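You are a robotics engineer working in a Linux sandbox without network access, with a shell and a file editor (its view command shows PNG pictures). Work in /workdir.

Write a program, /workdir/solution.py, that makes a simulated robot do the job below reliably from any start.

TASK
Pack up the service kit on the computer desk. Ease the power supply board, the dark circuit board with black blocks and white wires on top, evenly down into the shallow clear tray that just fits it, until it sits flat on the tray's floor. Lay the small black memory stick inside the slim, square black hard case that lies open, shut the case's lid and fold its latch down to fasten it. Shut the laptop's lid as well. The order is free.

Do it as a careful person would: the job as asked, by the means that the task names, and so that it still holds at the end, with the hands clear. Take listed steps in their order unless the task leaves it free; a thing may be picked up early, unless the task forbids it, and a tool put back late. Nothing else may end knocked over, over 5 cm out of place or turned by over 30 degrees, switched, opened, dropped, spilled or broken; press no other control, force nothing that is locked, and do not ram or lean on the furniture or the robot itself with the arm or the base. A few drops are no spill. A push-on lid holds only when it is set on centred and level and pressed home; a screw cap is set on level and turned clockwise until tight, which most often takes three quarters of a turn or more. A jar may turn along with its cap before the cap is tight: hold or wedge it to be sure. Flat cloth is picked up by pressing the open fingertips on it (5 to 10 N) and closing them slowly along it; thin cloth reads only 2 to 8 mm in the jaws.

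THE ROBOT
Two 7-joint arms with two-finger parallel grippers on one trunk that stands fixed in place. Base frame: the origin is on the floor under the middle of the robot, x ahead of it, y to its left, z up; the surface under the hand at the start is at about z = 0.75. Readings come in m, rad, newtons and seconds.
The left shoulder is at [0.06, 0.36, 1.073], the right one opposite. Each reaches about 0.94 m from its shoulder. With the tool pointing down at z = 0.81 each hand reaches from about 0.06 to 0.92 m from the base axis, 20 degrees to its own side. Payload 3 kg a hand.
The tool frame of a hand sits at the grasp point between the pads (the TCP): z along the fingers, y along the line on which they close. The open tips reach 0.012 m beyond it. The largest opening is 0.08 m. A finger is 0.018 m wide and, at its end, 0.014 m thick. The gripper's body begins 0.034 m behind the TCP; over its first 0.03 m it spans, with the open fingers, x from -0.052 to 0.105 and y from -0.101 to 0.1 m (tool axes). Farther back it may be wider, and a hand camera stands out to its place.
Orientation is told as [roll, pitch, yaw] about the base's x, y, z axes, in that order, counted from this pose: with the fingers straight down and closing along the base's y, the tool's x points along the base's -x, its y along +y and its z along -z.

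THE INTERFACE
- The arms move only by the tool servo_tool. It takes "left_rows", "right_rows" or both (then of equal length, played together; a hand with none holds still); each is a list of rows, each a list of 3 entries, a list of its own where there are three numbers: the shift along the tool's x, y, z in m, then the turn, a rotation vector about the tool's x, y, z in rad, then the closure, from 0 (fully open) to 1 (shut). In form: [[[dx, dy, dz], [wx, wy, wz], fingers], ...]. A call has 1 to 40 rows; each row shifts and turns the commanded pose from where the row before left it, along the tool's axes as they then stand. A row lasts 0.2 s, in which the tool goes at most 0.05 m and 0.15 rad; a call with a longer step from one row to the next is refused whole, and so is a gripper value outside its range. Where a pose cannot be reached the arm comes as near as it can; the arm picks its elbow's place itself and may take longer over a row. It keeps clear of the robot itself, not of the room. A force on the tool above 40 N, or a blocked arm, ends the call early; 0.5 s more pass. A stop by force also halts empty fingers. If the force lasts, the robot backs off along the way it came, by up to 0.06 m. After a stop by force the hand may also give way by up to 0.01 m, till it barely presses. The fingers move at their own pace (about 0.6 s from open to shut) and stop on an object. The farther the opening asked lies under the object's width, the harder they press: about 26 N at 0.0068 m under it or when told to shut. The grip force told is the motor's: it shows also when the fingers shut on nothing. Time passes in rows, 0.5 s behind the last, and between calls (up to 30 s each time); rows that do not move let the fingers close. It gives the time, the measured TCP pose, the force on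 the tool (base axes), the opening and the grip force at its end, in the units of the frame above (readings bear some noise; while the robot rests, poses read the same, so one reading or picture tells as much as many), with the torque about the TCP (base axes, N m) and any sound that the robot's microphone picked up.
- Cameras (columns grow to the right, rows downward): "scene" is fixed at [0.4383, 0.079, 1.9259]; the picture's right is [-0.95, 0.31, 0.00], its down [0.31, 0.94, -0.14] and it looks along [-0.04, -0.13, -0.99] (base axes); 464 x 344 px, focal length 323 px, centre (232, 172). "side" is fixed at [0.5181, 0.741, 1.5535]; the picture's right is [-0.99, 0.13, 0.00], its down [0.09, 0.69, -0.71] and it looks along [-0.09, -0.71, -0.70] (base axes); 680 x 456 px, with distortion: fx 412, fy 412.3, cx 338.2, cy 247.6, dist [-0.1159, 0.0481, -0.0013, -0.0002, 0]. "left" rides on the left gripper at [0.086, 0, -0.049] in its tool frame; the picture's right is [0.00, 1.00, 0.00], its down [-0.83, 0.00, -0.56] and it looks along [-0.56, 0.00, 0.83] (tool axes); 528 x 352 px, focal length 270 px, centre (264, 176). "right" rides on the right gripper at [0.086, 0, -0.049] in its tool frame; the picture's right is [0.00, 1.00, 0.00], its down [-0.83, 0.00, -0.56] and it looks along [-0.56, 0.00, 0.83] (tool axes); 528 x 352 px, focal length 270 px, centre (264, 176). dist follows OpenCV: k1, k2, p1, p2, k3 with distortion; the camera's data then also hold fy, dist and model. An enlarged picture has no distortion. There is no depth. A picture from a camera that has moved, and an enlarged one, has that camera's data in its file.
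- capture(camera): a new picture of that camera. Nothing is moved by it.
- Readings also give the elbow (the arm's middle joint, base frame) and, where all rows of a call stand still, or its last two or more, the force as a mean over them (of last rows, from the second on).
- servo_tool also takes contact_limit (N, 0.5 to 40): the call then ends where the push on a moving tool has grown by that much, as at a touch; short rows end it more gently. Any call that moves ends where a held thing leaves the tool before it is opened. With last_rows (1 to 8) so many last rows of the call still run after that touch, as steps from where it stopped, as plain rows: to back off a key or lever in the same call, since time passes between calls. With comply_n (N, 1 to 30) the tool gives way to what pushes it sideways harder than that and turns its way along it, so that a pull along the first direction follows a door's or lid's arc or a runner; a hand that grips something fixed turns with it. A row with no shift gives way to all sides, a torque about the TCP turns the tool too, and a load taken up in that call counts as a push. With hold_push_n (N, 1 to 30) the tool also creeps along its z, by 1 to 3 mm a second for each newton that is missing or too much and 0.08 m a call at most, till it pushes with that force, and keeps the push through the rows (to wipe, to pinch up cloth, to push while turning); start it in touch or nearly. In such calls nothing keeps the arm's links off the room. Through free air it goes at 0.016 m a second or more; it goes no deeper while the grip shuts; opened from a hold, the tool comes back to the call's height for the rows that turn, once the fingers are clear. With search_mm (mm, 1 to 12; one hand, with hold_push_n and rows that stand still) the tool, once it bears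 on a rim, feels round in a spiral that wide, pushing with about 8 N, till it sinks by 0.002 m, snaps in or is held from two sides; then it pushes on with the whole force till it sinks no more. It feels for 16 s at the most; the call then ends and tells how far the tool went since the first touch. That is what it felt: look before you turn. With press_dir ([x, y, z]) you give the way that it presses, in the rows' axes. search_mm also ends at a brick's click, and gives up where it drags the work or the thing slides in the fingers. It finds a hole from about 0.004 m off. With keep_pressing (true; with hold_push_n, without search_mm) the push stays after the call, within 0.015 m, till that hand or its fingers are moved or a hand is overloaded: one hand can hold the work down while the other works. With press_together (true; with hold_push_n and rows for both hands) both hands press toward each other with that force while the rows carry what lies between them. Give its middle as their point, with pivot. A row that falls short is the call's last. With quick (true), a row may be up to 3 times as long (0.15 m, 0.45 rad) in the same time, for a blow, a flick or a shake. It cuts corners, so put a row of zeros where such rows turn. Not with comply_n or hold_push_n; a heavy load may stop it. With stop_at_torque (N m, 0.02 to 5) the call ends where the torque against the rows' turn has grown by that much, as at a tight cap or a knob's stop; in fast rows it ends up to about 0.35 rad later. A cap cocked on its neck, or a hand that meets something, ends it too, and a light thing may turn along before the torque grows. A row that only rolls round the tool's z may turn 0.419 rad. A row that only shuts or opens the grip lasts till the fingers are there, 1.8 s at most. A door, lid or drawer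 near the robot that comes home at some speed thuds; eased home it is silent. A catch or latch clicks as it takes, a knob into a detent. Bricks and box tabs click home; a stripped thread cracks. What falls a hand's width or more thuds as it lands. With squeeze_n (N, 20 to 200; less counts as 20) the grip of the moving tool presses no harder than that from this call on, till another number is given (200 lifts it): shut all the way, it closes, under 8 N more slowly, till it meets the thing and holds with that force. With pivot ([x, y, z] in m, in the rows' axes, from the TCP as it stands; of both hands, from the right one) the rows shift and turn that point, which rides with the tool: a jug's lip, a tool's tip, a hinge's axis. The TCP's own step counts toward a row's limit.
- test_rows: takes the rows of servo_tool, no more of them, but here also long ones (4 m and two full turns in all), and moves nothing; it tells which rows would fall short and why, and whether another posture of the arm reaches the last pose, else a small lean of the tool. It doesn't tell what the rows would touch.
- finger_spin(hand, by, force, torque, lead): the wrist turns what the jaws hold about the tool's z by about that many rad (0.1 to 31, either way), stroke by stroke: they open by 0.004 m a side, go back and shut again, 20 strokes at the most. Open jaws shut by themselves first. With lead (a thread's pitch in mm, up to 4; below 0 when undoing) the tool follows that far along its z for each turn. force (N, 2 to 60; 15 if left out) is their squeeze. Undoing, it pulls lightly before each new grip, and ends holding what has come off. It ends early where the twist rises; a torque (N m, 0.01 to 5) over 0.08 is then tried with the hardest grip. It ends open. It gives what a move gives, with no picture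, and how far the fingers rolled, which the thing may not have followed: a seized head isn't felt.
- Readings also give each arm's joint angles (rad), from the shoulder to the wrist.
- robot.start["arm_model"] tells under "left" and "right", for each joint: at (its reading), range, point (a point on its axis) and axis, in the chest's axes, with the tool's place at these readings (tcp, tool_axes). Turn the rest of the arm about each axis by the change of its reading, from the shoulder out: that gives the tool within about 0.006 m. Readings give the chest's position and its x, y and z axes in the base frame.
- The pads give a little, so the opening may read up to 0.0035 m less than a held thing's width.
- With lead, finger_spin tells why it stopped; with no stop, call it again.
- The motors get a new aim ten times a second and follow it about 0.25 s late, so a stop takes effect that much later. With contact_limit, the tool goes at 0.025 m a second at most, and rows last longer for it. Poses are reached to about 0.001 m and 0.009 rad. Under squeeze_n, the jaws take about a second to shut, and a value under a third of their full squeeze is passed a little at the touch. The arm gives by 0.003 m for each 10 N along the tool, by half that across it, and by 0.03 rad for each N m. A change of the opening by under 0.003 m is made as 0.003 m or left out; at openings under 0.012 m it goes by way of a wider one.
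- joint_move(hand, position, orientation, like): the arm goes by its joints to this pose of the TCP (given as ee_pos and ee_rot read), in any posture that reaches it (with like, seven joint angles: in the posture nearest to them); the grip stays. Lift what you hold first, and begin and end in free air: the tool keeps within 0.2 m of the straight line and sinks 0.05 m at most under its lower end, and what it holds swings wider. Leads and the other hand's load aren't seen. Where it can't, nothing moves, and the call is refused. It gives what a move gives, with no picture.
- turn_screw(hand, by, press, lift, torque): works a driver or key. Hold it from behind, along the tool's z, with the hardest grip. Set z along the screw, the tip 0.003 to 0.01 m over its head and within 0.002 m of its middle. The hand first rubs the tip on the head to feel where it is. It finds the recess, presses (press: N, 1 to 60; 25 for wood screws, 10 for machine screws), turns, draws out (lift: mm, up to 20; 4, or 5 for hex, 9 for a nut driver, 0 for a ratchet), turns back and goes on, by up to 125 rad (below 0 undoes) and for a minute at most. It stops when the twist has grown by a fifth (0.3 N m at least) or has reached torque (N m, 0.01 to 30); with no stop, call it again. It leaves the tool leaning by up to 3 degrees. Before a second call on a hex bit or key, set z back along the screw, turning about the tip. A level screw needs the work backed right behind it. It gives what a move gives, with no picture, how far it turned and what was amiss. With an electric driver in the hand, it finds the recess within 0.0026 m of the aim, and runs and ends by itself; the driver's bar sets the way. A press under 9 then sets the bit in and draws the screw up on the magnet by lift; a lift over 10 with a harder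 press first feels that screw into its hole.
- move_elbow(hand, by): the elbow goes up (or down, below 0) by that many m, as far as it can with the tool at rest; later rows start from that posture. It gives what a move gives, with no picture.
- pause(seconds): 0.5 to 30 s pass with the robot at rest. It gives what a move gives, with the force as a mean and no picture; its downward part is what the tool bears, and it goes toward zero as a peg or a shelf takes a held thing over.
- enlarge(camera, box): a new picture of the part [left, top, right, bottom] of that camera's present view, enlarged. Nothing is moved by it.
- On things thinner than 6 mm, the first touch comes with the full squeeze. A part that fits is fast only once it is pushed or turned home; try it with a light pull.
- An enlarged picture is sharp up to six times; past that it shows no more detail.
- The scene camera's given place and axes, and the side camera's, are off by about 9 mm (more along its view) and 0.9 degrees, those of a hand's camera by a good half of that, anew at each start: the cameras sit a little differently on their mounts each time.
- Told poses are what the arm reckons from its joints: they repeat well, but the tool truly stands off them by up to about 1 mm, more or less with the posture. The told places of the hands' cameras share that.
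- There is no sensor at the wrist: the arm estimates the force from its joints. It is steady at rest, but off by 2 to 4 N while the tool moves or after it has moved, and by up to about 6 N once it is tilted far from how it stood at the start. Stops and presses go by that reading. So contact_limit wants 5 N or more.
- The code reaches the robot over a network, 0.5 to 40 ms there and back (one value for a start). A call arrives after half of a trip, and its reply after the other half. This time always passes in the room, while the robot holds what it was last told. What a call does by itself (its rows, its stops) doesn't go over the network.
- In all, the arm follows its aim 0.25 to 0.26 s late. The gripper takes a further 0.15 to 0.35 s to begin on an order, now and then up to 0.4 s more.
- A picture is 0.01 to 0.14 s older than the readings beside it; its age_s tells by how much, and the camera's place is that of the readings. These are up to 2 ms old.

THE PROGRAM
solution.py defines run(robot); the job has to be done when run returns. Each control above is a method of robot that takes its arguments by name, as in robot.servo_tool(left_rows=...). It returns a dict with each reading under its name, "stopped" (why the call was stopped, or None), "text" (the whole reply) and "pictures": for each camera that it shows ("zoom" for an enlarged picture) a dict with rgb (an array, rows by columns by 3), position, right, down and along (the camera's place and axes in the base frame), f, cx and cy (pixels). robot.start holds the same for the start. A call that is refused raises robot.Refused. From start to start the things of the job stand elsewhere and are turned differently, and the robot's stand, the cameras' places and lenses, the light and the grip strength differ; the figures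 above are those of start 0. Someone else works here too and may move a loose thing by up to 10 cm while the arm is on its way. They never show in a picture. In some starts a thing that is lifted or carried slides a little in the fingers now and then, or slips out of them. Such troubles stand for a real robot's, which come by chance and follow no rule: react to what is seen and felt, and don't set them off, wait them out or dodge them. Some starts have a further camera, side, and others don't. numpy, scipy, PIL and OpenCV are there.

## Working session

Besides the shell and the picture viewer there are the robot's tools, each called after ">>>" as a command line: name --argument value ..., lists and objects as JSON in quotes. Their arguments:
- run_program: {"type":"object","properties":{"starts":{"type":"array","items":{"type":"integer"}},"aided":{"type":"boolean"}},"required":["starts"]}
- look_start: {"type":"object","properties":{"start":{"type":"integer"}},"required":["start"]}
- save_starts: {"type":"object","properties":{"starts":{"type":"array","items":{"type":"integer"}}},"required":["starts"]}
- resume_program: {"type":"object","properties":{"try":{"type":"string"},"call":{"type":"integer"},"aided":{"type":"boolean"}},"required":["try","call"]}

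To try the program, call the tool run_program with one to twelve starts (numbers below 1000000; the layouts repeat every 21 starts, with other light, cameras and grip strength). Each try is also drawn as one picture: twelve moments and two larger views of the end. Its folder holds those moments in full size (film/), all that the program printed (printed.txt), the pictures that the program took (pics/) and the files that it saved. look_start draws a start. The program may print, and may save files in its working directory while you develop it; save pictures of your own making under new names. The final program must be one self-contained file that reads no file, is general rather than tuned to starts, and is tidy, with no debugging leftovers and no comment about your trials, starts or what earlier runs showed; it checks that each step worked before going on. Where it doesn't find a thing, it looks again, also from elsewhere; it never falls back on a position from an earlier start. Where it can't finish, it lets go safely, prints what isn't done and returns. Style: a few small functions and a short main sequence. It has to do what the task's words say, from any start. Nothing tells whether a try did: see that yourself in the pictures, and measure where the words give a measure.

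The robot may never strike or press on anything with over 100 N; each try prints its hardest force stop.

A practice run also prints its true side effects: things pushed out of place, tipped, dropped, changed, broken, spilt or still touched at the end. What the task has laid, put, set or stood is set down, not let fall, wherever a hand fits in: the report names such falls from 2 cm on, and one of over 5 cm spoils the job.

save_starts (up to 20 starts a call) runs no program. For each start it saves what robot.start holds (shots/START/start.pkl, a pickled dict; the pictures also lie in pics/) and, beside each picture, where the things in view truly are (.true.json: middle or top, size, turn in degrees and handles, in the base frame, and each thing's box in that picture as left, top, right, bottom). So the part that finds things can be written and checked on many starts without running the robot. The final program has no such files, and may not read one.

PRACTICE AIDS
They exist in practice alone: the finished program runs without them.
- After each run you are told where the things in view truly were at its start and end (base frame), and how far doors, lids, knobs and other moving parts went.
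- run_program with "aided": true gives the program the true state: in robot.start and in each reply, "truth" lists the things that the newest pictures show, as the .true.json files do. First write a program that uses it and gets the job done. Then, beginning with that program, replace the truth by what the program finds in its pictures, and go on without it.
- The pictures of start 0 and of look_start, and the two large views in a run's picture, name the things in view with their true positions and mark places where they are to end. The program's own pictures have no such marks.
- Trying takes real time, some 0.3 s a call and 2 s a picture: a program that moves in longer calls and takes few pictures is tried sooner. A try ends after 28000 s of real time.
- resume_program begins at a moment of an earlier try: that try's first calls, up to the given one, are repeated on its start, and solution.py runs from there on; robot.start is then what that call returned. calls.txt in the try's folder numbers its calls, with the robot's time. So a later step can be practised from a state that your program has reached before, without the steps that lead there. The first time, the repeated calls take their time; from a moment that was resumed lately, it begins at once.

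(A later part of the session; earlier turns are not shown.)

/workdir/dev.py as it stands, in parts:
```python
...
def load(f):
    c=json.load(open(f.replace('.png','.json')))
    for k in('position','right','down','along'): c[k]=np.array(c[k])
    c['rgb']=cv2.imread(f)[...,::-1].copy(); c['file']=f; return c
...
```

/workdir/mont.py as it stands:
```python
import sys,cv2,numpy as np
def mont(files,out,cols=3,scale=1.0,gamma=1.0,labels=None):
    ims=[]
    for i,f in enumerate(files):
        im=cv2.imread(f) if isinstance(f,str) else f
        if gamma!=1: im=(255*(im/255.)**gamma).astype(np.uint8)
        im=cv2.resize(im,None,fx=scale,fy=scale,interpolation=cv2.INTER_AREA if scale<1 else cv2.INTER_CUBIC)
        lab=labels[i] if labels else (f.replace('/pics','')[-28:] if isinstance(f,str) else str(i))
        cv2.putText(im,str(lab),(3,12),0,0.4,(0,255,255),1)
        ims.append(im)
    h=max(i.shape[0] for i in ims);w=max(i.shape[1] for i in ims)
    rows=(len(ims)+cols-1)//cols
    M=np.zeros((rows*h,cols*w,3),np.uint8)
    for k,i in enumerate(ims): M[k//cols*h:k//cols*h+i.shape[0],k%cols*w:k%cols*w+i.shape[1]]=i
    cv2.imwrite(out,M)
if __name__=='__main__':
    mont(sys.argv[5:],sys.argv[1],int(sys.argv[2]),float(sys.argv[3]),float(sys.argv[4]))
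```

>>> run_program --starts '[0,1,2,3,4,5,7,9,14,16,17,19]' --aided true

```text
start 0: the program ran to its end; ended at 46 s after 47 calls; force stops 1, the hardest at 40 N; side effects: none; picture: runs/007_start0/film.png
truly, at the start (base frame, m): power supply board middle [0.439, -0.379, 0.774], turned 148.0 degrees; parts tray top [0.764, -0.266, 0.754], turned 86.0 degrees; memory stick middle [0.47, 0.388, 0.754], turned 137.0 degrees; hard tool wallet middle [0.519, -0.187, 0.761], turned 119.0 degrees; hard tool wallet lid middle [0.437, -0.233, 0.834], turned to 110.0 degrees (shut 0.0, open 110.0); hard tool wallet latch middle [0.413, -0.246, 0.905], turned to 80.0 degrees (shut 0.0, open 80.0); laptop lid middle [0.67, 0.1, 0.887], turned to 101.0 degrees (shut 0.0, open 125.0)
truly, at the end (base frame, m): power supply board middle [0.439, -0.379, 0.774], turned 148.0 degrees; parts tray top [0.764, -0.266, 0.754], turned 86.0 degrees; memory stick middle [0.47, 0.388, 0.754], turned 137.0 degrees; hard tool wallet middle [0.519, -0.187, 0.761], turned 119.0 degrees; hard tool wallet lid middle [0.437, -0.233, 0.834], turned to 110.0 degrees (shut 0.0, open 110.0); hard tool wallet latch middle [0.413, -0.246, 0.905], turned to 80.0 degrees (shut 0.0, open 80.0); laptop lid middle [0.534, 0.1, 0.775], turned to -0.0 degrees (shut 0.0, open 125.0); small white cap middle [0.455, 0.288, 0.757], turned -90.0 degrees; yellow ruler middle [0.445, 0.328, 0.751], turned -80.0 degrees; black box file middle [0.865, -0.065, 1.216], turned -90.0 degrees; short black lead middle [0.458, 0.465, 0.749], turned -90.0 degrees; grey screwdriver middle [0.463, 0.526, 0.732], turned -30.0 degrees; black socket driver middle [0.509, 0.482, 0.744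], turned -90.0 degrees; small speaker middle [0.86, -0.064, 1.021], turned -90.0 degrees; short red screwdriver middle [0.557, 0.438, 0.739], turned 120.0 degrees; white mains lead hank middle [0.686, 0.42, 0.894], turned -90.0 degrees
truly, parts that move: hard tool wallet lid turns from 0 (shut) to 110 (open) degrees: 110 at the start, 110 to 110 on the way, 110 at the end; hard tool wallet latch turns from 0 (shut) to 80 (open) degrees: 80 at the start, 80 to 80 on the way, 80 at the end; laptop lid turns from 0 (shut) to 125 (open) degrees: 101 at the start, -0 to 101 on the way, -0 at the end
STOP stopped in row 30 (left hand): the force on the tool passed its limit at 40 N (the readings are from after the stop); the commanded pose is now the measured one

start 1: the program ran to its end; ended at 48 s after 47 calls; force stops 0; side effects: none; picture: runs/007_start1/film.png
truly, at the start (base frame, m): power supply board middle [0.42, -0.428, 0.774], turned -161.0 degrees; parts tray top [0.674, -0.29, 0.754], turned -102.0 degrees; memory stick middle [0.471, 0.342, 0.754], turned -75.0 degrees; hard tool wallet middle [0.363, -0.181, 0.761], turned 155.0 degrees; hard tool wallet lid middle [0.323, -0.266, 0.834], turned to 110.0 degrees (shut 0.0, open 110.0); hard tool wallet latch middle [0.311, -0.291, 0.905], turned to 80.0 degrees (shut 0.0, open 80.0); laptop lid middle [0.62, 0.15, 0.887], turned to 101.0 degrees (shut 0.0, open 125.0); sheet of notes middle [0.705, 0.181, 1.334], its own corners [[0.641, 0.286, 1.3], [0.641, 0.076, 1.3], [0.782, 0.076, 1.341], [0.782, 0.286, 1.341]], 92% lying open
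truly, at the end (base frame, m): power supply board middle [0.42, -0.428, 0.774], turned -161.0 degrees; parts tray top [0.674, -0.29, 0.754], turned -102.0 degrees; memory stick middle [0.471, 0.342, 0.754], turned -75.0 degrees; hard tool wallet middle [0.363, -0.181, 0.761], turned 155.0 degrees; hard tool wallet lid middle [0.323, -0.266, 0.834], turned to 110.0 degrees (shut 0.0, open 110.0); hard tool wallet latch middle [0.311, -0.291, 0.905], turned to 80.0 degrees (shut 0.0, open 80.0); laptop lid middle [0.484, 0.15, 0.775], turned to 0.1 degrees (shut 0.0, open 125.0); small white cap middle [0.405, 0.338, 0.757], turned -90.0 degrees; yellow ruler middle [0.395, 0.378, 0.751], turned -80.0 degrees; small glue bottle middle [0.72, 0.322, 1.156], turned -90.0 degrees; black box file middle [0.815, -0.015, 1.216], turned -90.0 degrees; white mains lead hank middle [0.636, 0.47, 0.894], turned -90.0 degrees; antistatic bag middle [0.562, 0.398, 0.797], turned -90.0 degrees; laptop middle [0.494, 0.15, 0.761], turned -90.0 degrees; oil bottle middle [0.74, 0.25, 1.176], turned -90.0 degrees; short red screwdriver middle [0.507, 0.488, 0.739], turned 120.0 degrees
truly, parts that move: hard tool wallet lid turns from 0 (shut) to 110 (open) degrees: 110 at the start, 110 to 110 on the way, 110 at the end; hard tool wallet latch turns from 0 (shut) to 80 (open) degrees: 80 at the start, 80 to 80 on the way, 80 at the end; laptop lid turns from 0 (shut) to 125 (open) degrees: 101 at the start, 0.1 to 101 on the way, 0.1 at the end; laptop power button slides from 0 (shut) to 2 (open) mm: 0.1 at the start, 0.1 to 0.1 on the way, 0.1 at the end

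start 2: the program ran to its end; ended at 47 s after 47 calls; force stops 0; side effects: none; picture: runs/007_start2/film.png
truly, at the start (base frame, m): power supply board middle [0.512, -0.443, 0.774], turned 125.0 degrees; parts tray top [0.688, -0.528, 0.754], turned -112.0 degrees; memory stick middle [0.431, 0.376, 0.754], turned -12.0 degrees; hard tool wallet middle [0.535, -0.226, 0.761], turned 9.0 degrees; hard tool wallet lid middle [0.521, -0.133, 0.834], turned to 110.0 degrees (shut 0.0, open 110.0); hard tool wallet latch middle [0.517, -0.106, 0.905], turned to 80.0 degrees (shut 0.0, open 80.0); laptop lid middle [0.67, 0.1, 0.887], turned to 101.0 degrees (shut 0.0, open 125.0); sheet of notes middle [0.755, 0.131, 1.334], its own corners [[0.691, 0.236, 1.3], [0.691, 0.026, 1.3], [0.832, 0.026, 1.341], [0.832, 0.236, 1.341]], 92% lying open; oil bottle middle [0.79, 0.2, 1.176], turned -90.0 degrees; black cable pouch middle [0.848, 0.043, 1.178], turned -90.0 degrees; washer tin middle [0.79, 0.24, 0.976], turned -90.0 degrees; lacquer can middle [0.775, -0.018, 1.449], turned -140.0 degrees; cream box middle [0.83, 0.06, 0.981], turned -90.0 degrees; black box file middle [0.865, -0.065, 1.216], turned -90.0 degrees; laptop middle [0.544, 0.1, 0.761], turned -90.0 degrees
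truly, at the end (base frame, m): power supply board middle [0.512, -0.443, 0.774], turned 125.0 degrees; parts tray top [0.688, -0.528, 0.754], turned -112.0 degrees; memory stick middle [0.431, 0.376, 0.754], turned -12.0 degrees; hard tool wallet middle [0.535, -0.226, 0.761], turned 9.0 degrees; hard tool wallet lid middle [0.521, -0.133, 0.834], turned to 110.0 degrees (shut 0.0, open 110.0); hard tool wallet latch middle [0.517, -0.106, 0.905], turned to 80.0 degrees (shut 0.0, open 80.0); laptop lid middle [0.535, 0.1, 0.775], turned to -0.0 degrees (shut 0.0, open 125.0); small white cap middle [0.455, 0.288, 0.757], turned -90.0 degrees; yellow ruler middle [0.445, 0.328, 0.751], turned -80.0 degrees; black box file middle [0.865, -0.065, 1.216], turned -90.0 degrees; short black lead middle [0.458, 0.465, 0.749], turned -90.0 degrees; black socket driver middle [0.509, 0.482, 0.744], turned -90.0 degrees; grey screwdriver middle [0.463, 0.526, 0.732], turned -30.0 degrees; small speaker middle [0.86, -0.064, 1.021], turned -90.0 degrees; short red screwdriver middle [0.557, 0.438, 0.739], turned 120.0 degrees; white mains lead hank middle [0.686, 0.42, 0.894], turned -90.0 degrees
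truly, parts that move: hard tool wallet lid turns from 0 (shut) to 110 (open) degrees: 110 at the start, 110 to 110 on the way, 110 at the end; hard tool wallet latch turns from 0 (shut) to 80 (open) degrees: 80 at the start, 80 to 80 on the way, 80 at the end; laptop lid turns from 0 (shut) to 125 (open) degrees: 101 at the start, -0 to 101 on the way, -0 at the end

start 3: the program ran to its end; ended at 46 s after 47 calls; force stops 0; side effects: none; picture: runs/007_start3/film.png
truly, at the start (base frame, m): power supply board middle [0.653, -0.424, 0.774], turned 9.0 degrees; parts tray top [0.78, -0.203, 0.754], turned 40.0 degrees; memory stick middle [0.566, 0.436, 0.754], turned -73.0 degrees; hard tool wallet middle [0.555, -0.171, 0.761], turned -95.0 degrees; hard tool wallet lid middle [0.648, -0.179, 0.834], turned to 110.0 degrees (shut 0.0, open 110.0); hard tool wallet latch middle [0.676, -0.181, 0.905], turned to 80.0 degrees (shut 0.0, open 80.0); laptop lid middle [0.77, 0.15, 0.887], turned to 101.0 degrees (shut 0.0, open 125.0); sheet of notes middle [0.855, 0.181, 1.334], its own corners [[0.791, 0.286, 1.3], [0.791, 0.076, 1.3], [0.932, 0.076, 1.341], [0.932, 0.286, 1.341]], 92% lying open; oil bottle middle [0.89, 0.25, 1.176], turned -90.0 degrees; laptop middle [0.644, 0.15, 0.761], turned -90.0 degrees; small white cap middle [0.555, 0.338, 0.757], turned -90.0 degrees; washer tin middle [0.89, 0.29, 0.976], turned -90.0 degrees; black cable pouch middle [0.948, 0.093, 1.178], turned -90.0 degrees
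truly, at the end (base frame, m): power supply board middle [0.653, -0.424, 0.774], turned 9.0 degrees; parts tray top [0.78, -0.203, 0.754], turned 40.0 degrees; memory stick middle [0.566, 0.436, 0.754], turned -73.0 degrees; hard tool wallet middle [0.555, -0.171, 0.761], turned -95.0 degrees; hard tool wallet lid middle [0.648, -0.179, 0.834], turned to 110.0 degrees (shut 0.0, open 110.0); hard tool wallet latch middle [0.676, -0.181, 0.905], turned to 80.0 degrees (shut 0.0, open 80.0); laptop lid middle [0.634, 0.15, 0.775], turned to -0.0 degrees (shut 0.0, open 125.0); black box file middle [0.965, -0.015, 1.216], turned -90.0 degrees; small white cap middle [0.555, 0.338, 0.757], turned -90.0 degrees; yellow ruler middle [0.545, 0.378, 0.751], turned -80.0 degrees; small speaker middle [0.96, -0.014, 1.021], turned -90.0 degrees; clear parts tray middle [0.78, -0.203, 0.762], turned 40.0 degrees; notebook middle [0.99, -0.415, 0.866], turned -10.0 degrees
truly, parts that move: hard tool wallet lid turns from 0 (shut) to 110 (open) degrees: 110 at the start, 110 to 110 on the way, 110 at the end; hard tool wallet latch turns from 0 (shut) to 80 (open) degrees: 80 at the start, 80 to 80 on the way, 80 at the end; laptop lid turns from 0 (shut) to 125 (open) degrees: 101 at the start, -0 to 101 on the way, -0 at the end; laptop power button slides from 0 (shut) to 2 (open) mm: -0 at the start, -0 to 0.2 on the way, 0.2 at the end

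start 4: the program ran to its end; ended at 47 s after 47 calls; force stops 1, the hardest at 40 N; side effects: none; picture: runs/007_start4/film.png
truly, at the start (base frame, m): power supply board middle [0.479, -0.334, 0.774], turned 53.0 degrees; parts tray top [0.697, -0.389, 0.754], turned -110.0 degrees; memory stick middle [0.436, 0.422, 0.754], turned -85.0 degrees; hard tool wallet middle [0.437, -0.151, 0.761], turned 177.0 degrees; hard tool wallet lid middle [0.433, -0.245, 0.834], turned to 110.0 degrees (shut 0.0, open 110.0); hard tool wallet latch middle [0.431, -0.272, 0.905], turned to 80.0 degrees (shut 0.0, open 80.0); laptop lid middle [0.67, 0.15, 0.887], turned to 101.0 degrees (shut 0.0, open 125.0); sheet of notes middle [0.755, 0.181, 1.334], its own corners [[0.691, 0.286, 1.3], [0.691, 0.076, 1.3], [0.832, 0.076, 1.341], [0.832, 0.286, 1.341]], 92% lying open; black cable pouch middle [0.848, 0.093, 1.178], turned -90.0 degrees; oil bottle middle [0.79, 0.25, 1.176], turned -90.0 degrees; lacquer can middle [0.775, 0.032, 1.449], turned -140.0 degrees; black box file middle [0.865, -0.015, 1.216], turned -90.0 degrees; small glue bottle middle [0.77, 0.322, 1.156], turned -90.0 degrees; cream box middle [0.83, 0.11, 0.981], turned -90.0 degrees; small speaker middle [0.86, -0.014, 1.021], turned -90.0 degrees; flux remover can middle [0.871, 0.141, 1.431], turned -130.0 degrees
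truly, at the end (base frame, m): power supply board middle [0.479, -0.334, 0.774], turned 53.0 degrees; parts tray top [0.697, -0.389, 0.754], turned -110.0 degrees; memory stick middle [0.436, 0.422, 0.754], turned -85.0 degrees; hard tool wallet middle [0.437, -0.151, 0.761], turned 177.0 degrees; hard tool wallet lid middle [0.433, -0.245, 0.834], turned to 110.0 degrees (shut 0.0, open 110.0); hard tool wallet latch middle [0.431, -0.272, 0.905], turned to 80.0 degrees (shut 0.0, open 80.0); laptop lid middle [0.535, 0.15, 0.775], turned to -0.0 degrees (shut 0.0, open 125.0); small white cap middle [0.455, 0.338, 0.757], turned -90.0 degrees; yellow ruler middle [0.445, 0.378, 0.751], turned -80.0 degrees; black box file middle [0.865, -0.015, 1.216], turned -90.0 degrees; small speaker middle [0.86, -0.014, 1.021], turned -90.0 degrees; laptop middle [0.544, 0.15, 0.761], turned -90.0 degrees; antistatic bag middle [0.612, 0.398, 0.797], turned -90.0 degrees; small glue bottle middle [0.77, 0.322, 1.156], turned -90.0 degrees; short black lead middle [0.458, 0.515, 0.749], turned -90.0 degrees; clear parts tray middle [0.697, -0.389, 0.762], turned -110.0 degrees
truly, parts that move: hard tool wallet lid turns from 0 (shut) to 110 (open) degrees: 110 at the start, 110 to 110 on the way, 110 at the end; hard tool wallet latch turns from 0 (shut) to 80 (open) degrees: 80 at the start, 80 to 80 on the way, 80 at the end; laptop lid turns from 0 (shut) to 125 (open) degrees: 101 at the start, -0 to 101 on the way, -0 at the end; laptop power button slides from 0 (shut) to 2 (open) mm: 0.2 at the start, 0.2 to 0.2 on the way, 0.2 at the end
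STOP stopped in row 30 (left hand): the force on the tool passed its limit at 40 N (the readings are from after the stop); the commanded pose is now the measured one

start 5: the program ran to its end; ended at 49 s after 47 calls; force stops 0; side effects: none; picture: runs/007_start5/film.png
truly, at the start (base frame, m): power supply board middle [0.622, -0.578, 0.774], turned 173.0 degrees; parts tray top [0.83, -0.284, 0.754], turned 145.0 degrees; memory stick middle [0.519, 0.103, 0.754], turned 157.0 degrees; hard tool wallet middle [0.597, -0.364, 0.761], turned 129.0 degrees; hard tool wallet lid middle [0.523, -0.422, 0.834], turned to 110.0 degrees (shut 0.0, open 110.0); hard tool wallet latch middle [0.502, -0.439, 0.905], turned to 80.0 degrees (shut 0.0, open 80.0); laptop lid middle [0.82, 0.05, 0.887], turned to 101.0 degrees (shut 0.0, open 125.0); laptop middle [0.694, 0.05, 0.761], turned -90.0 degrees; sheet of notes middle [0.905, 0.081, 1.334], its own corners [[0.841, 0.186, 1.3], [0.841, -0.024, 1.3], [0.982, -0.024, 1.341], [0.982, 0.186, 1.341]], 92% lying open; cream box middle [0.98, 0.01, 0.981], turned -90.0 degrees; washer tin middle [0.94, 0.19, 0.976], turned -90.0 degrees
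truly, at the end (base frame, m): power supply board middle [0.622, -0.578, 0.774], turned 173.0 degrees; parts tray top [0.83, -0.284, 0.754], turned 145.0 degrees; memory stick middle [0.519, 0.103, 0.754], turned 157.0 degrees; hard tool wallet middle [0.597, -0.364, 0.761], turned 129.0 degrees; hard tool wallet lid middle [0.523, -0.422, 0.834], turned to 110.0 degrees (shut 0.0, open 110.0); hard tool wallet latch middle [0.502, -0.439, 0.905], turned to 80.0 degrees (shut 0.0, open 80.0); laptop lid middle [0.684, 0.05, 0.776], turned to 0.7 degrees (shut 0.0, open 125.0); black box file middle [1.015, -0.115, 1.216], turned -90.0 degrees; small speaker middle [1.01, -0.114, 1.021], turned -90.0 degrees; yellow ruler middle [0.595, 0.278, 0.751], turned -80.0 degrees; notebook middle [1.04, -0.515, 0.866], turned -10.0 degrees; clear parts tray middle [0.83, -0.284, 0.762], turned 145.0 degrees; small white cap middle [0.605, 0.238, 0.757], turned -90.0 degrees; red screwdriver middle [0.565, 0.52, 0.747], turned -90.0 degrees; grey screwdriver middle [0.613, 0.476, 0.732], turned -30.0 degrees
truly, parts that move: hard tool wallet lid turns from 0 (shut) to 110 (open) degrees: 110 at the start, 110 to 110 on the way, 110 at the end; hard tool wallet latch turns from 0 (shut) to 80 (open) degrees: 80 at the start, 80 to 80 on the way, 80 at the end; laptop lid turns from 0 (shut) to 125 (open) degrees: 101 at the start, 0.7 to 101 on the way, 0.7 at the end

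start 7: the program ran to its end; ended at 48 s after 47 calls; force stops 1, the hardest at 40 N; side effects: none; picture: runs/007_start7/film.png
truly, at the start (base frame, m): power supply board middle [0.459, -0.478, 0.774], turned -110.0 degrees; parts tray top [0.733, -0.466, 0.754], turned -123.0 degrees; memory stick middle [0.47, 0.38, 0.754], turned 149.0 degrees; hard tool wallet middle [0.73, -0.24, 0.761], turned -107.0 degrees; hard tool wallet lid middle [0.82, -0.267, 0.834], turned to 110.0 degrees (shut 0.0, open 110.0); hard tool wallet latch middle [0.846, -0.275, 0.905], turned to 80.0 degrees (shut 0.0, open 80.0); laptop lid middle [0.72, 0.1, 0.887], turned to 101.0 degrees (shut 0.0, open 125.0); sheet of notes middle [0.805, 0.131, 1.334], its own corners [[0.741, 0.236, 1.3], [0.741, 0.026, 1.3], [0.882, 0.026, 1.341], [0.882, 0.236, 1.341]], 92% lying open; oil bottle middle [0.84, 0.2, 1.176], turned -90.0 degrees; small glue bottle middle [0.82, 0.272, 1.156], turned -90.0 degrees; black cable pouch middle [0.898, 0.043, 1.178], turned -90.0 degrees; lacquer can middle [0.825, -0.018, 1.449], turned -140.0 degrees; black box file middle [0.915, -0.065, 1.216], turned -90.0 degrees; washer tin middle [0.84, 0.24, 0.976], turned -90.0 degrees; cream box middle [0.88, 0.06, 0.981], turned -90.0 degrees; flux remover can middle [0.921, 0.091, 1.431], turned -130.0 degrees
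truly, at the end (base frame, m): power supply board middle [0.459, -0.478, 0.774], turned -110.0 degrees; parts tray top [0.733, -0.466, 0.754], turned -123.0 degrees; memory stick middle [0.47, 0.38, 0.754], turned 149.0 degrees; hard tool wallet middle [0.73, -0.24, 0.761], turned -107.0 degrees; hard tool wallet lid middle [0.82, -0.267, 0.834], turned to 110.0 degrees (shut 0.0, open 110.0); hard tool wallet latch middle [0.846, -0.275, 0.905], turned to 80.0 degrees (shut 0.0, open 80.0); laptop lid middle [0.584, 0.1, 0.775], turned to -0.0 degrees (shut 0.0, open 125.0); small white cap middle [0.505, 0.288, 0.757], turned -90.0 degrees; yellow ruler middle [0.495, 0.328, 0.751], turned -80.0 degrees; black box file middle [0.915, -0.065, 1.216], turned -90.0 degrees; small speaker middle [0.91, -0.064, 1.021], turned -90.0 degrees; short black lead middle [0.508, 0.465, 0.749], turned -90.0 degrees; grey screwdriver middle [0.513, 0.526, 0.732], turned -30.0 degrees; red screwdriver middle [0.465, 0.57, 0.747], turned -90.0 degrees; black socket driver middle [0.559, 0.482, 0.744], turned -90.0 degrees; notebook middle [0.94, -0.465, 0.866], turned -10.0 degrees
truly, parts that move: hard tool wallet lid turns from 0 (shut) to 110 (open) degrees: 110 at the start, 110 to 110 on the way, 110 at the end; hard tool wallet latch turns from 0 (shut) to 80 (open) degrees: 80 at the start, 80 to 80 on the way, 80 at the end; laptop lid turns from 0 (shut) to 125 (open) degrees: 101 at the start, -0 to 101 on the way, -0 at the end; laptop power button slides from 0 (shut) to 2 (open) mm: 0.2 at the start, 0.2 to 0.2 on the way, 0.2 at the end
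STOP stopped in row 30 (left hand): the force on the tool passed its limit at 40 N (the readings are from after the stop); the commanded pose is now the measured one

start 9: the program ran to its end; ended at 47 s after 47 calls; force stops 0; side effects: none; picture: runs/007_start9/film.png
truly, at the start (base frame, m): power supply board middle [0.516, -0.49, 0.774], turned -124.0 degrees; parts tray top [0.772, -0.217, 0.754], turned 156.0 degrees; memory stick middle [0.425, 0.253, 0.754], turned 3.0 degrees; hard tool wallet middle [0.519, -0.178, 0.761], turned -102.0 degrees; hard tool wallet lid middle [0.611, -0.197, 0.834], turned to 110.0 degrees (shut 0.0, open 110.0); hard tool wallet latch middle [0.637, -0.203, 0.905], turned to 80.0 degrees (shut 0.0, open 80.0); laptop lid middle [0.72, 0.15, 0.887], turned to 101.0 degrees (shut 0.0, open 125.0); sheet of notes middle [0.805, 0.181, 1.334], its own corners [[0.741, 0.286, 1.3], [0.741, 0.076, 1.3], [0.882, 0.076, 1.341], [0.882, 0.286, 1.341]], 92% lying open; oil bottle middle [0.84, 0.25, 1.176], turned -90.0 degrees; black cable pouch middle [0.899, 0.093, 1.178], turned -90.0 degrees; small glue bottle middle [0.82, 0.322, 1.156], turned -90.0 degrees; black box file middle [0.915, -0.015, 1.216], turned -90.0 degrees; lacquer can middle [0.825, 0.032, 1.449], turned -140.0 degrees; cream box middle [0.88, 0.11, 0.981], turned -90.0 degrees; small speaker middle [0.91, -0.014, 1.021], turned -90.0 degrees; washer tin middle [0.84, 0.29, 0.976], turned -90.0 degrees
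truly, at the end (base frame, m): power supply board middle [0.516, -0.49, 0.774], turned -124.0 degrees; parts tray top [0.772, -0.217, 0.754], turned 156.0 degrees; memory stick middle [0.425, 0.253, 0.754], turned 3.0 degrees; hard tool wallet middle [0.519, -0.178, 0.761], turned -102.0 degrees; hard tool wallet lid middle [0.611, -0.197, 0.834], turned to 110.0 degrees (shut 0.0, open 110.0); hard tool wallet latch middle [0.637, -0.203, 0.905], turned to 80.0 degrees (shut 0.0, open 80.0); laptop lid middle [0.585, 0.15, 0.775], turned to -0.0 degrees (shut 0.0, open 125.0); small white cap middle [0.505, 0.338, 0.757], turned -90.0 degrees; yellow ruler middle [0.495, 0.378, 0.751], turned -80.0 degrees; black box file middle [0.915, -0.015, 1.216], turned -90.0 degrees; small speaker middle [0.91, -0.014, 1.021], turned -90.0 degrees; notebook middle [0.94, -0.415, 0.866], turned -10.0 degrees; clear parts tray middle [0.772, -0.217, 0.762], turned 156.0 degrees; short black lead middle [0.508, 0.515, 0.749], turned -90.0 degrees; laptop middle [0.594, 0.15, 0.761], turned -90.0 degrees
truly, parts that move: hard tool wallet lid turns from 0 (shut) to 110 (open) degrees: 110 at the start, 110 to 110 on the way, 110 at the end; hard tool wallet latch turns from 0 (shut) to 80 (open) degrees: 80 at the start, 80 to 80 on the way, 80 at the end; laptop lid turns from 0 (shut) to 125 (open) degrees: 101 at the start, -0 to 101 on the way, -0 at the end; laptop power button slides from 0 (shut) to 2 (open) mm: -0 at the start, -0 to 0.2 on the way, 0.2 at the end

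start 14: the program ran to its end; ended at 47 s after 47 calls; force stops 1, the hardest at 40 N; side effects: none; picture: runs/007_start14/film.png
truly, at the start (base frame, m): power supply board middle [0.546, -0.479, 0.774], turned -100.0 degrees; parts tray top [0.681, -0.19, 0.754], turned 16.0 degrees; memory stick middle [0.571, 0.342, 0.754], turned -75.0 degrees; hard tool wallet middle [0.485, -0.195, 0.761], turned -129.0 degrees; hard tool wallet lid middle [0.558, -0.254, 0.834], turned to 110.0 degrees (shut 0.0, open 110.0); hard tool wallet latch middle [0.58, -0.271, 0.905], turned to 80.0 degrees (shut 0.0, open 80.0); laptop lid middle [0.72, 0.15, 0.887], turned to 101.0 degrees (shut 0.0, open 125.0); oil bottle middle [0.84, 0.25, 1.176], turned -90.0 degrees; small glue bottle middle [0.82, 0.322, 1.156], turned -90.0 degrees; sheet of notes middle [0.805, 0.181, 1.334], its own corners [[0.741, 0.286, 1.3], [0.741, 0.076, 1.3], [0.882, 0.076, 1.341], [0.882, 0.286, 1.341]], 92% lying open; black cable pouch middle [0.898, 0.093, 1.178], turned -90.0 degrees; cream box middle [0.88, 0.11, 0.981], turned -90.0 degrees; washer tin middle [0.84, 0.29, 0.976], turned -90.0 degrees; black box file middle [0.915, -0.015, 1.216], turned -90.0 degrees; small speaker middle [0.91, -0.014, 1.021], turned -90.0 degrees; laptop middle [0.594, 0.15, 0.761], turned -90.0 degrees
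truly, at the end (base frame, m): power supply board middle [0.546, -0.479, 0.774], turned -100.0 degrees; parts tray top [0.681, -0.19, 0.754], turned 16.0 degrees; memory stick middle [0.571, 0.342, 0.754], turned -75.0 degrees; hard tool wallet middle [0.485, -0.195, 0.761], turned -129.0 degrees; hard tool wallet lid middle [0.558, -0.254, 0.834], turned to 110.0 degrees (shut 0.0, open 110.0); hard tool wallet latch middle [0.58, -0.271, 0.905], turned to 80.0 degrees (shut 0.0, open 80.0); laptop lid middle [0.585, 0.15, 0.775], turned to -0.0 degrees (shut 0.0, open 125.0); small white cap middle [0.505, 0.338, 0.757], turned -90.0 degrees; yellow ruler middle [0.495, 0.378, 0.751], turned -80.0 degrees; black box file middle [0.915, -0.015, 1.216], turned -90.0 degrees; small speaker middle [0.91, -0.014, 1.021], turned -90.0 degrees; clear parts tray middle [0.681, -0.19, 0.762], turned 16.0 degrees; notebook middle [0.94, -0.415, 0.866], turned -10.0 degrees; short black lead middle [0.508, 0.515, 0.749], turned -90.0 degrees; laptop middle [0.594, 0.15, 0.761], turned -90.0 degrees; grey screwdriver middle [0.513, 0.576, 0.732], turned -30.0 degrees
truly, parts that move: hard tool wallet lid turns from 0 (shut) to 110 (open) degrees: 110 at the start, 110 to 110 on the way, 110 at the end; hard tool wallet latch turns from 0 (shut) to 80 (open) degrees: 80 at the start, 80 to 80 on the way, 80 at the end; laptop lid turns from 0 (shut) to 125 (open) degrees: 101 at the start, -0 to 101 on the way, -0 at the end; laptop power button slides from 0 (shut) to 2 (open) mm: 0.2 at the start, 0.2 to 0.2 on the way, 0.2 at the end
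STOP stopped in row 30 (left hand): the force on the tool passed its limit at 40 N (the readings are from after the stop); the commanded pose is now the measured one

start 16: the program ran to its end; ended at 47 s after 47 calls; force stops 0; side effects: none; picture: runs/007_start16/film.png
truly, at the start (base frame, m): power supply board middle [0.728, -0.221, 0.774], turned 112.0 degrees; parts tray top [0.699, -0.447, 0.754], turned 63.0 degrees; memory stick middle [0.422, 0.271, 0.754], turned -36.0 degrees; hard tool wallet middle [0.48, -0.222, 0.761], turned 130.0 degrees; hard tool wallet lid middle [0.408, -0.282, 0.834], turned to 110.0 degrees (shut 0.0, open 110.0); hard tool wallet latch middle [0.387, -0.3, 0.905], turned to 80.0 degrees (shut 0.0, open 80.0); laptop lid middle [0.72, 0.15, 0.887], turned to 101.0 degrees (shut 0.0, open 125.0); sheet of notes middle [0.805, 0.181, 1.334], its own corners [[0.741, 0.286, 1.3], [0.741, 0.076, 1.3], [0.882, 0.076, 1.341], [0.882, 0.286, 1.341]], 92% lying open; black cable pouch middle [0.898, 0.093, 1.178], turned -90.0 degrees; oil bottle middle [0.84, 0.25, 1.176], turned -90.0 degrees; lacquer can middle [0.825, 0.032, 1.449], turned -140.0 degrees; black box file middle [0.915, -0.015, 1.216], turned -90.0 degrees; small glue bottle middle [0.82, 0.322, 1.156], turned -90.0 degrees; cream box middle [0.88, 0.11, 0.981], turned -90.0 degrees; small speaker middle [0.91, -0.014, 1.021], turned -90.0 degrees; flux remover can middle [0.921, 0.141, 1.431], turned -130.0 degrees
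truly, at the end (base frame, m): power supply board middle [0.728, -0.221, 0.774], turned 112.0 degrees; parts tray top [0.699, -0.447, 0.754], turned 63.0 degrees; memory stick middle [0.422, 0.271, 0.754], turned -36.0 degrees; hard tool wallet middle [0.48, -0.222, 0.761], turned 130.0 degrees; hard tool wallet lid middle [0.408, -0.282, 0.834], turned to 110.0 degrees (shut 0.0, open 110.0); hard tool wallet latch middle [0.387, -0.3, 0.905], turned to 80.0 degrees (shut 0.0, open 80.0); laptop lid middle [0.585, 0.15, 0.775], turned to -0.0 degrees (shut 0.0, open 125.0); small white cap middle [0.505, 0.338, 0.757], turned -90.0 degrees; yellow ruler middle [0.495, 0.378, 0.751], turned -80.0 degrees; black box file middle [0.915, -0.015, 1.216], turned -90.0 degrees; small speaker middle [0.91, -0.014, 1.021], turned -90.0 degrees; notebook middle [0.94, -0.415, 0.866], turned -10.0 degrees; clear parts tray middle [0.699, -0.447, 0.762], turned 63.0 degrees; short black lead middle [0.508, 0.515, 0.749], turned -90.0 degrees; laptop middle [0.594, 0.15, 0.761], turned -90.0 degrees
truly, parts that move: hard tool wallet lid turns from 0 (shut) to 110 (open) degrees: 110 at the start, 110 to 110 on the way, 110 at the end; hard tool wallet latch turns from 0 (shut) to 80 (open) degrees: 80 at the start, 80 to 80 on the way, 80 at the end; laptop lid turns from 0 (shut) to 125 (open) degrees: 101 at the start, -0 to 101 on the way, -0 at the end

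start 17: the program ran to its end; ended at 47 s after 47 calls; force stops 0; side effects: none; picture: runs/007_start17/film.png
truly, at the start (base frame, m): power supply board middle [0.551, -0.348, 0.774], turned -136.0 degrees; parts tray top [0.803, -0.471, 0.754], turned -118.0 degrees; memory stick middle [0.564, 0.44, 0.754], turned 116.0 degrees; hard tool wallet middle [0.742, -0.25, 0.761], turned 9.0 degrees; hard tool wallet lid middle [0.727, -0.158, 0.834], turned to 110.0 degrees (shut 0.0, open 110.0); hard tool wallet latch middle [0.723, -0.13, 0.905], turned to 80.0 degrees (shut 0.0, open 80.0); laptop lid middle [0.77, 0.15, 0.887], turned to 101.0 degrees (shut 0.0, open 125.0); oil bottle middle [0.89, 0.25, 1.176], turned -90.0 degrees; small glue bottle middle [0.87, 0.322, 1.156], turned -90.0 degrees; sheet of notes middle [0.855, 0.181, 1.334], its own corners [[0.791, 0.286, 1.3], [0.791, 0.076, 1.3], [0.932, 0.076, 1.341], [0.932, 0.286, 1.341]], 92% lying open; black cable pouch middle [0.948, 0.093, 1.178], turned -90.0 degrees; washer tin middle [0.89, 0.29, 0.976], turned -90.0 degrees; cream box middle [0.93, 0.11, 0.981], turned -90.0 degrees; black box file middle [0.965, -0.015, 1.216], turned -90.0 degrees; small speaker middle [0.96, -0.014, 1.021], turned -90.0 degrees; laptop middle [0.644, 0.15, 0.761], turned -90.0 degrees
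truly, at the end (base frame, m): power supply board middle [0.551, -0.348, 0.774], turned -136.0 degrees; parts tray top [0.803, -0.471, 0.754], turned -118.0 degrees; memory stick middle [0.564, 0.44, 0.754], turned 116.0 degrees; hard tool wallet middle [0.742, -0.25, 0.761], turned 9.0 degrees; hard tool wallet lid middle [0.727, -0.158, 0.834], turned to 110.0 degrees (shut 0.0, open 110.0); hard tool wallet latch middle [0.723, -0.13, 0.905], turned to 80.0 degrees (shut 0.0, open 80.0); laptop lid middle [0.634, 0.15, 0.776], turned to 0.4 degrees (shut 0.0, open 125.0); black box file middle [0.965, -0.015, 1.216], turned -90.0 degrees; small white cap middle [0.555, 0.338, 0.757], turned -90.0 degrees; small speaker middle [0.96, -0.014, 1.021], turned -90.0 degrees; yellow ruler middle [0.545, 0.378, 0.751], turned -80.0 degrees; notebook middle [0.99, -0.415, 0.866], turned -10.0 degrees
truly, parts that move: hard tool wallet lid turns from 0 (shut) to 110 (open) degrees: 110 at the start, 110 to 110 on the way, 110 at the end; hard tool wallet latch turns from 0 (shut) to 80 (open) degrees: 80 at the start, 80 to 80 on the way, 80 at the end; laptop lid turns from 0 (shut) to 125 (open) degrees: 101 at the start, 0.4 to 101 on the way, 0.4 at the end

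start 19: the program ran to its end; ended at 48 s after 47 calls; force stops 0; side effects: tool wallet was pushed out of place; picture: runs/007_start19/film.png
truly, at the start (base frame, m): power supply board middle [0.691, -0.384, 0.774], turned -180.0 degrees; parts tray top [0.731, -0.201, 0.754], turned 51.0 degrees; memory stick middle [0.489, 0.365, 0.754], turned 128.0 degrees; hard tool wallet middle [0.486, -0.156, 0.761], turned 5.0 degrees; hard tool wallet lid middle [0.478, -0.063, 0.834], turned to 110.0 degrees (shut 0.0, open 110.0); hard tool wallet latch middle [0.476, -0.035, 0.905], turned to 80.0 degrees (shut 0.0, open 80.0); laptop lid middle [0.72, 0.1, 0.887], turned to 101.0 degrees (shut 0.0, open 125.0); sheet of notes middle [0.805, 0.131, 1.334], its own corners [[0.741, 0.236, 1.3], [0.741, 0.026, 1.3], [0.882, 0.026, 1.341], [0.882, 0.236, 1.341]], 92% lying open; oil bottle middle [0.84, 0.2, 1.176], turned -90.0 degrees; small glue bottle middle [0.82, 0.272, 1.156], turned -90.0 degrees; black cable pouch middle [0.898, 0.043, 1.178], turned -90.0 degrees; lacquer can middle [0.825, -0.018, 1.449], turned -140.0 degrees; black box file middle [0.915, -0.065, 1.216], turned -90.0 degrees; washer tin middle [0.84, 0.24, 0.976], turned -90.0 degrees; flux remover can middle [0.921, 0.091, 1.431], turned -130.0 degrees; cream box middle [0.88, 0.06, 0.981], turned -90.0 degrees
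truly, at the end (base frame, m): power supply board middle [0.691, -0.384, 0.774], turned -180.0 degrees; parts tray top [0.731, -0.201, 0.754], turned 51.0 degrees; memory stick middle [0.489, 0.365, 0.754], turned 128.0 degrees; hard tool wallet middle [0.458, -0.161, 0.761], turned 36.0 degrees; hard tool wallet lid middle [0.403, -0.086, 0.834], turned to 110.0 degrees (shut 0.0, open 110.0); hard tool wallet latch middle [0.387, -0.063, 0.905], turned to 80.0 degrees (shut 0.0, open 80.0); laptop lid middle [0.585, 0.1, 0.775], turned to -0.0 degrees (shut 0.0, open 125.0); small white cap middle [0.505, 0.288, 0.757], turned -90.0 degrees; yellow ruler middle [0.495, 0.328, 0.751], turned -80.0 degrees; black box file middle [0.915, -0.065, 1.216], turned -90.0 degrees; small speaker middle [0.91, -0.064, 1.021], turned -90.0 degrees; short black lead middle [0.508, 0.465, 0.749], turned -90.0 degrees; grey screwdriver middle [0.513, 0.526, 0.732], turned -30.0 degrees; red screwdriver middle [0.466, 0.57, 0.747], turned -90.0 degrees; notebook middle [0.94, -0.465, 0.866], turned -10.0 degrees; black socket driver middle [0.56, 0.482, 0.744], turned -90.0 degrees
truly, parts that move: hard tool wallet lid turns from 0 (shut) to 110 (open) degrees: 110 at the start, 110 to 110 on the way, 110 at the end; hard tool wallet latch turns from 0 (shut) to 80 (open) degrees: 80 at the start, 80 to 80 on the way, 80 at the end; laptop lid turns from 0 (shut) to 125 (open) degrees: 101 at the start, -0 to 101 on the way, -0 at the end; laptop power button slides from 0 (shut) to 2 (open) mm: -0 at the start, -0 to 0.2 on the way, 0.2 at the end
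```

```bash
cd /workdir
cat >> dev.py <<'E'
import pickle
def dataset(run):
    log=pickle.load(open(f'runs/{run}/log.pkl','rb'))
    F=[f for f in sorted(glob.glob(f'runs/{run}/pics/*.png')) if '/000_' not in f]
    assert len(F)==len(log)
    return [dict(load(f),hand=h,tag=t,T=T) for f,(h,t,T) in zip(F,log)]
E
cat > t4.py <<'E'
from dev import *
D=dataset('007_start3')
def w(c):
    r=cv2.GaussianBlur(c['rgb'].astype(np.float32),(0,0),.8);return cv2.applyColorMap(np.clip((r[...,0]-r[...,2])/(r[...,0]+r[...,2]+20)*300,0,255).astype(np.uint8),cv2.COLORMAP_TURBO)
S=[c for c in D if c['hand']=='right' and c['tag'] in('survey','parts tray')][:6]+[D[0],D[5]]
mont([x for c in S for x in(c['rgb'][...,::-1].copy(),w(c))],'v/a.png',4,.8)
E
python3 t4.py
```

```text
(no output)
```

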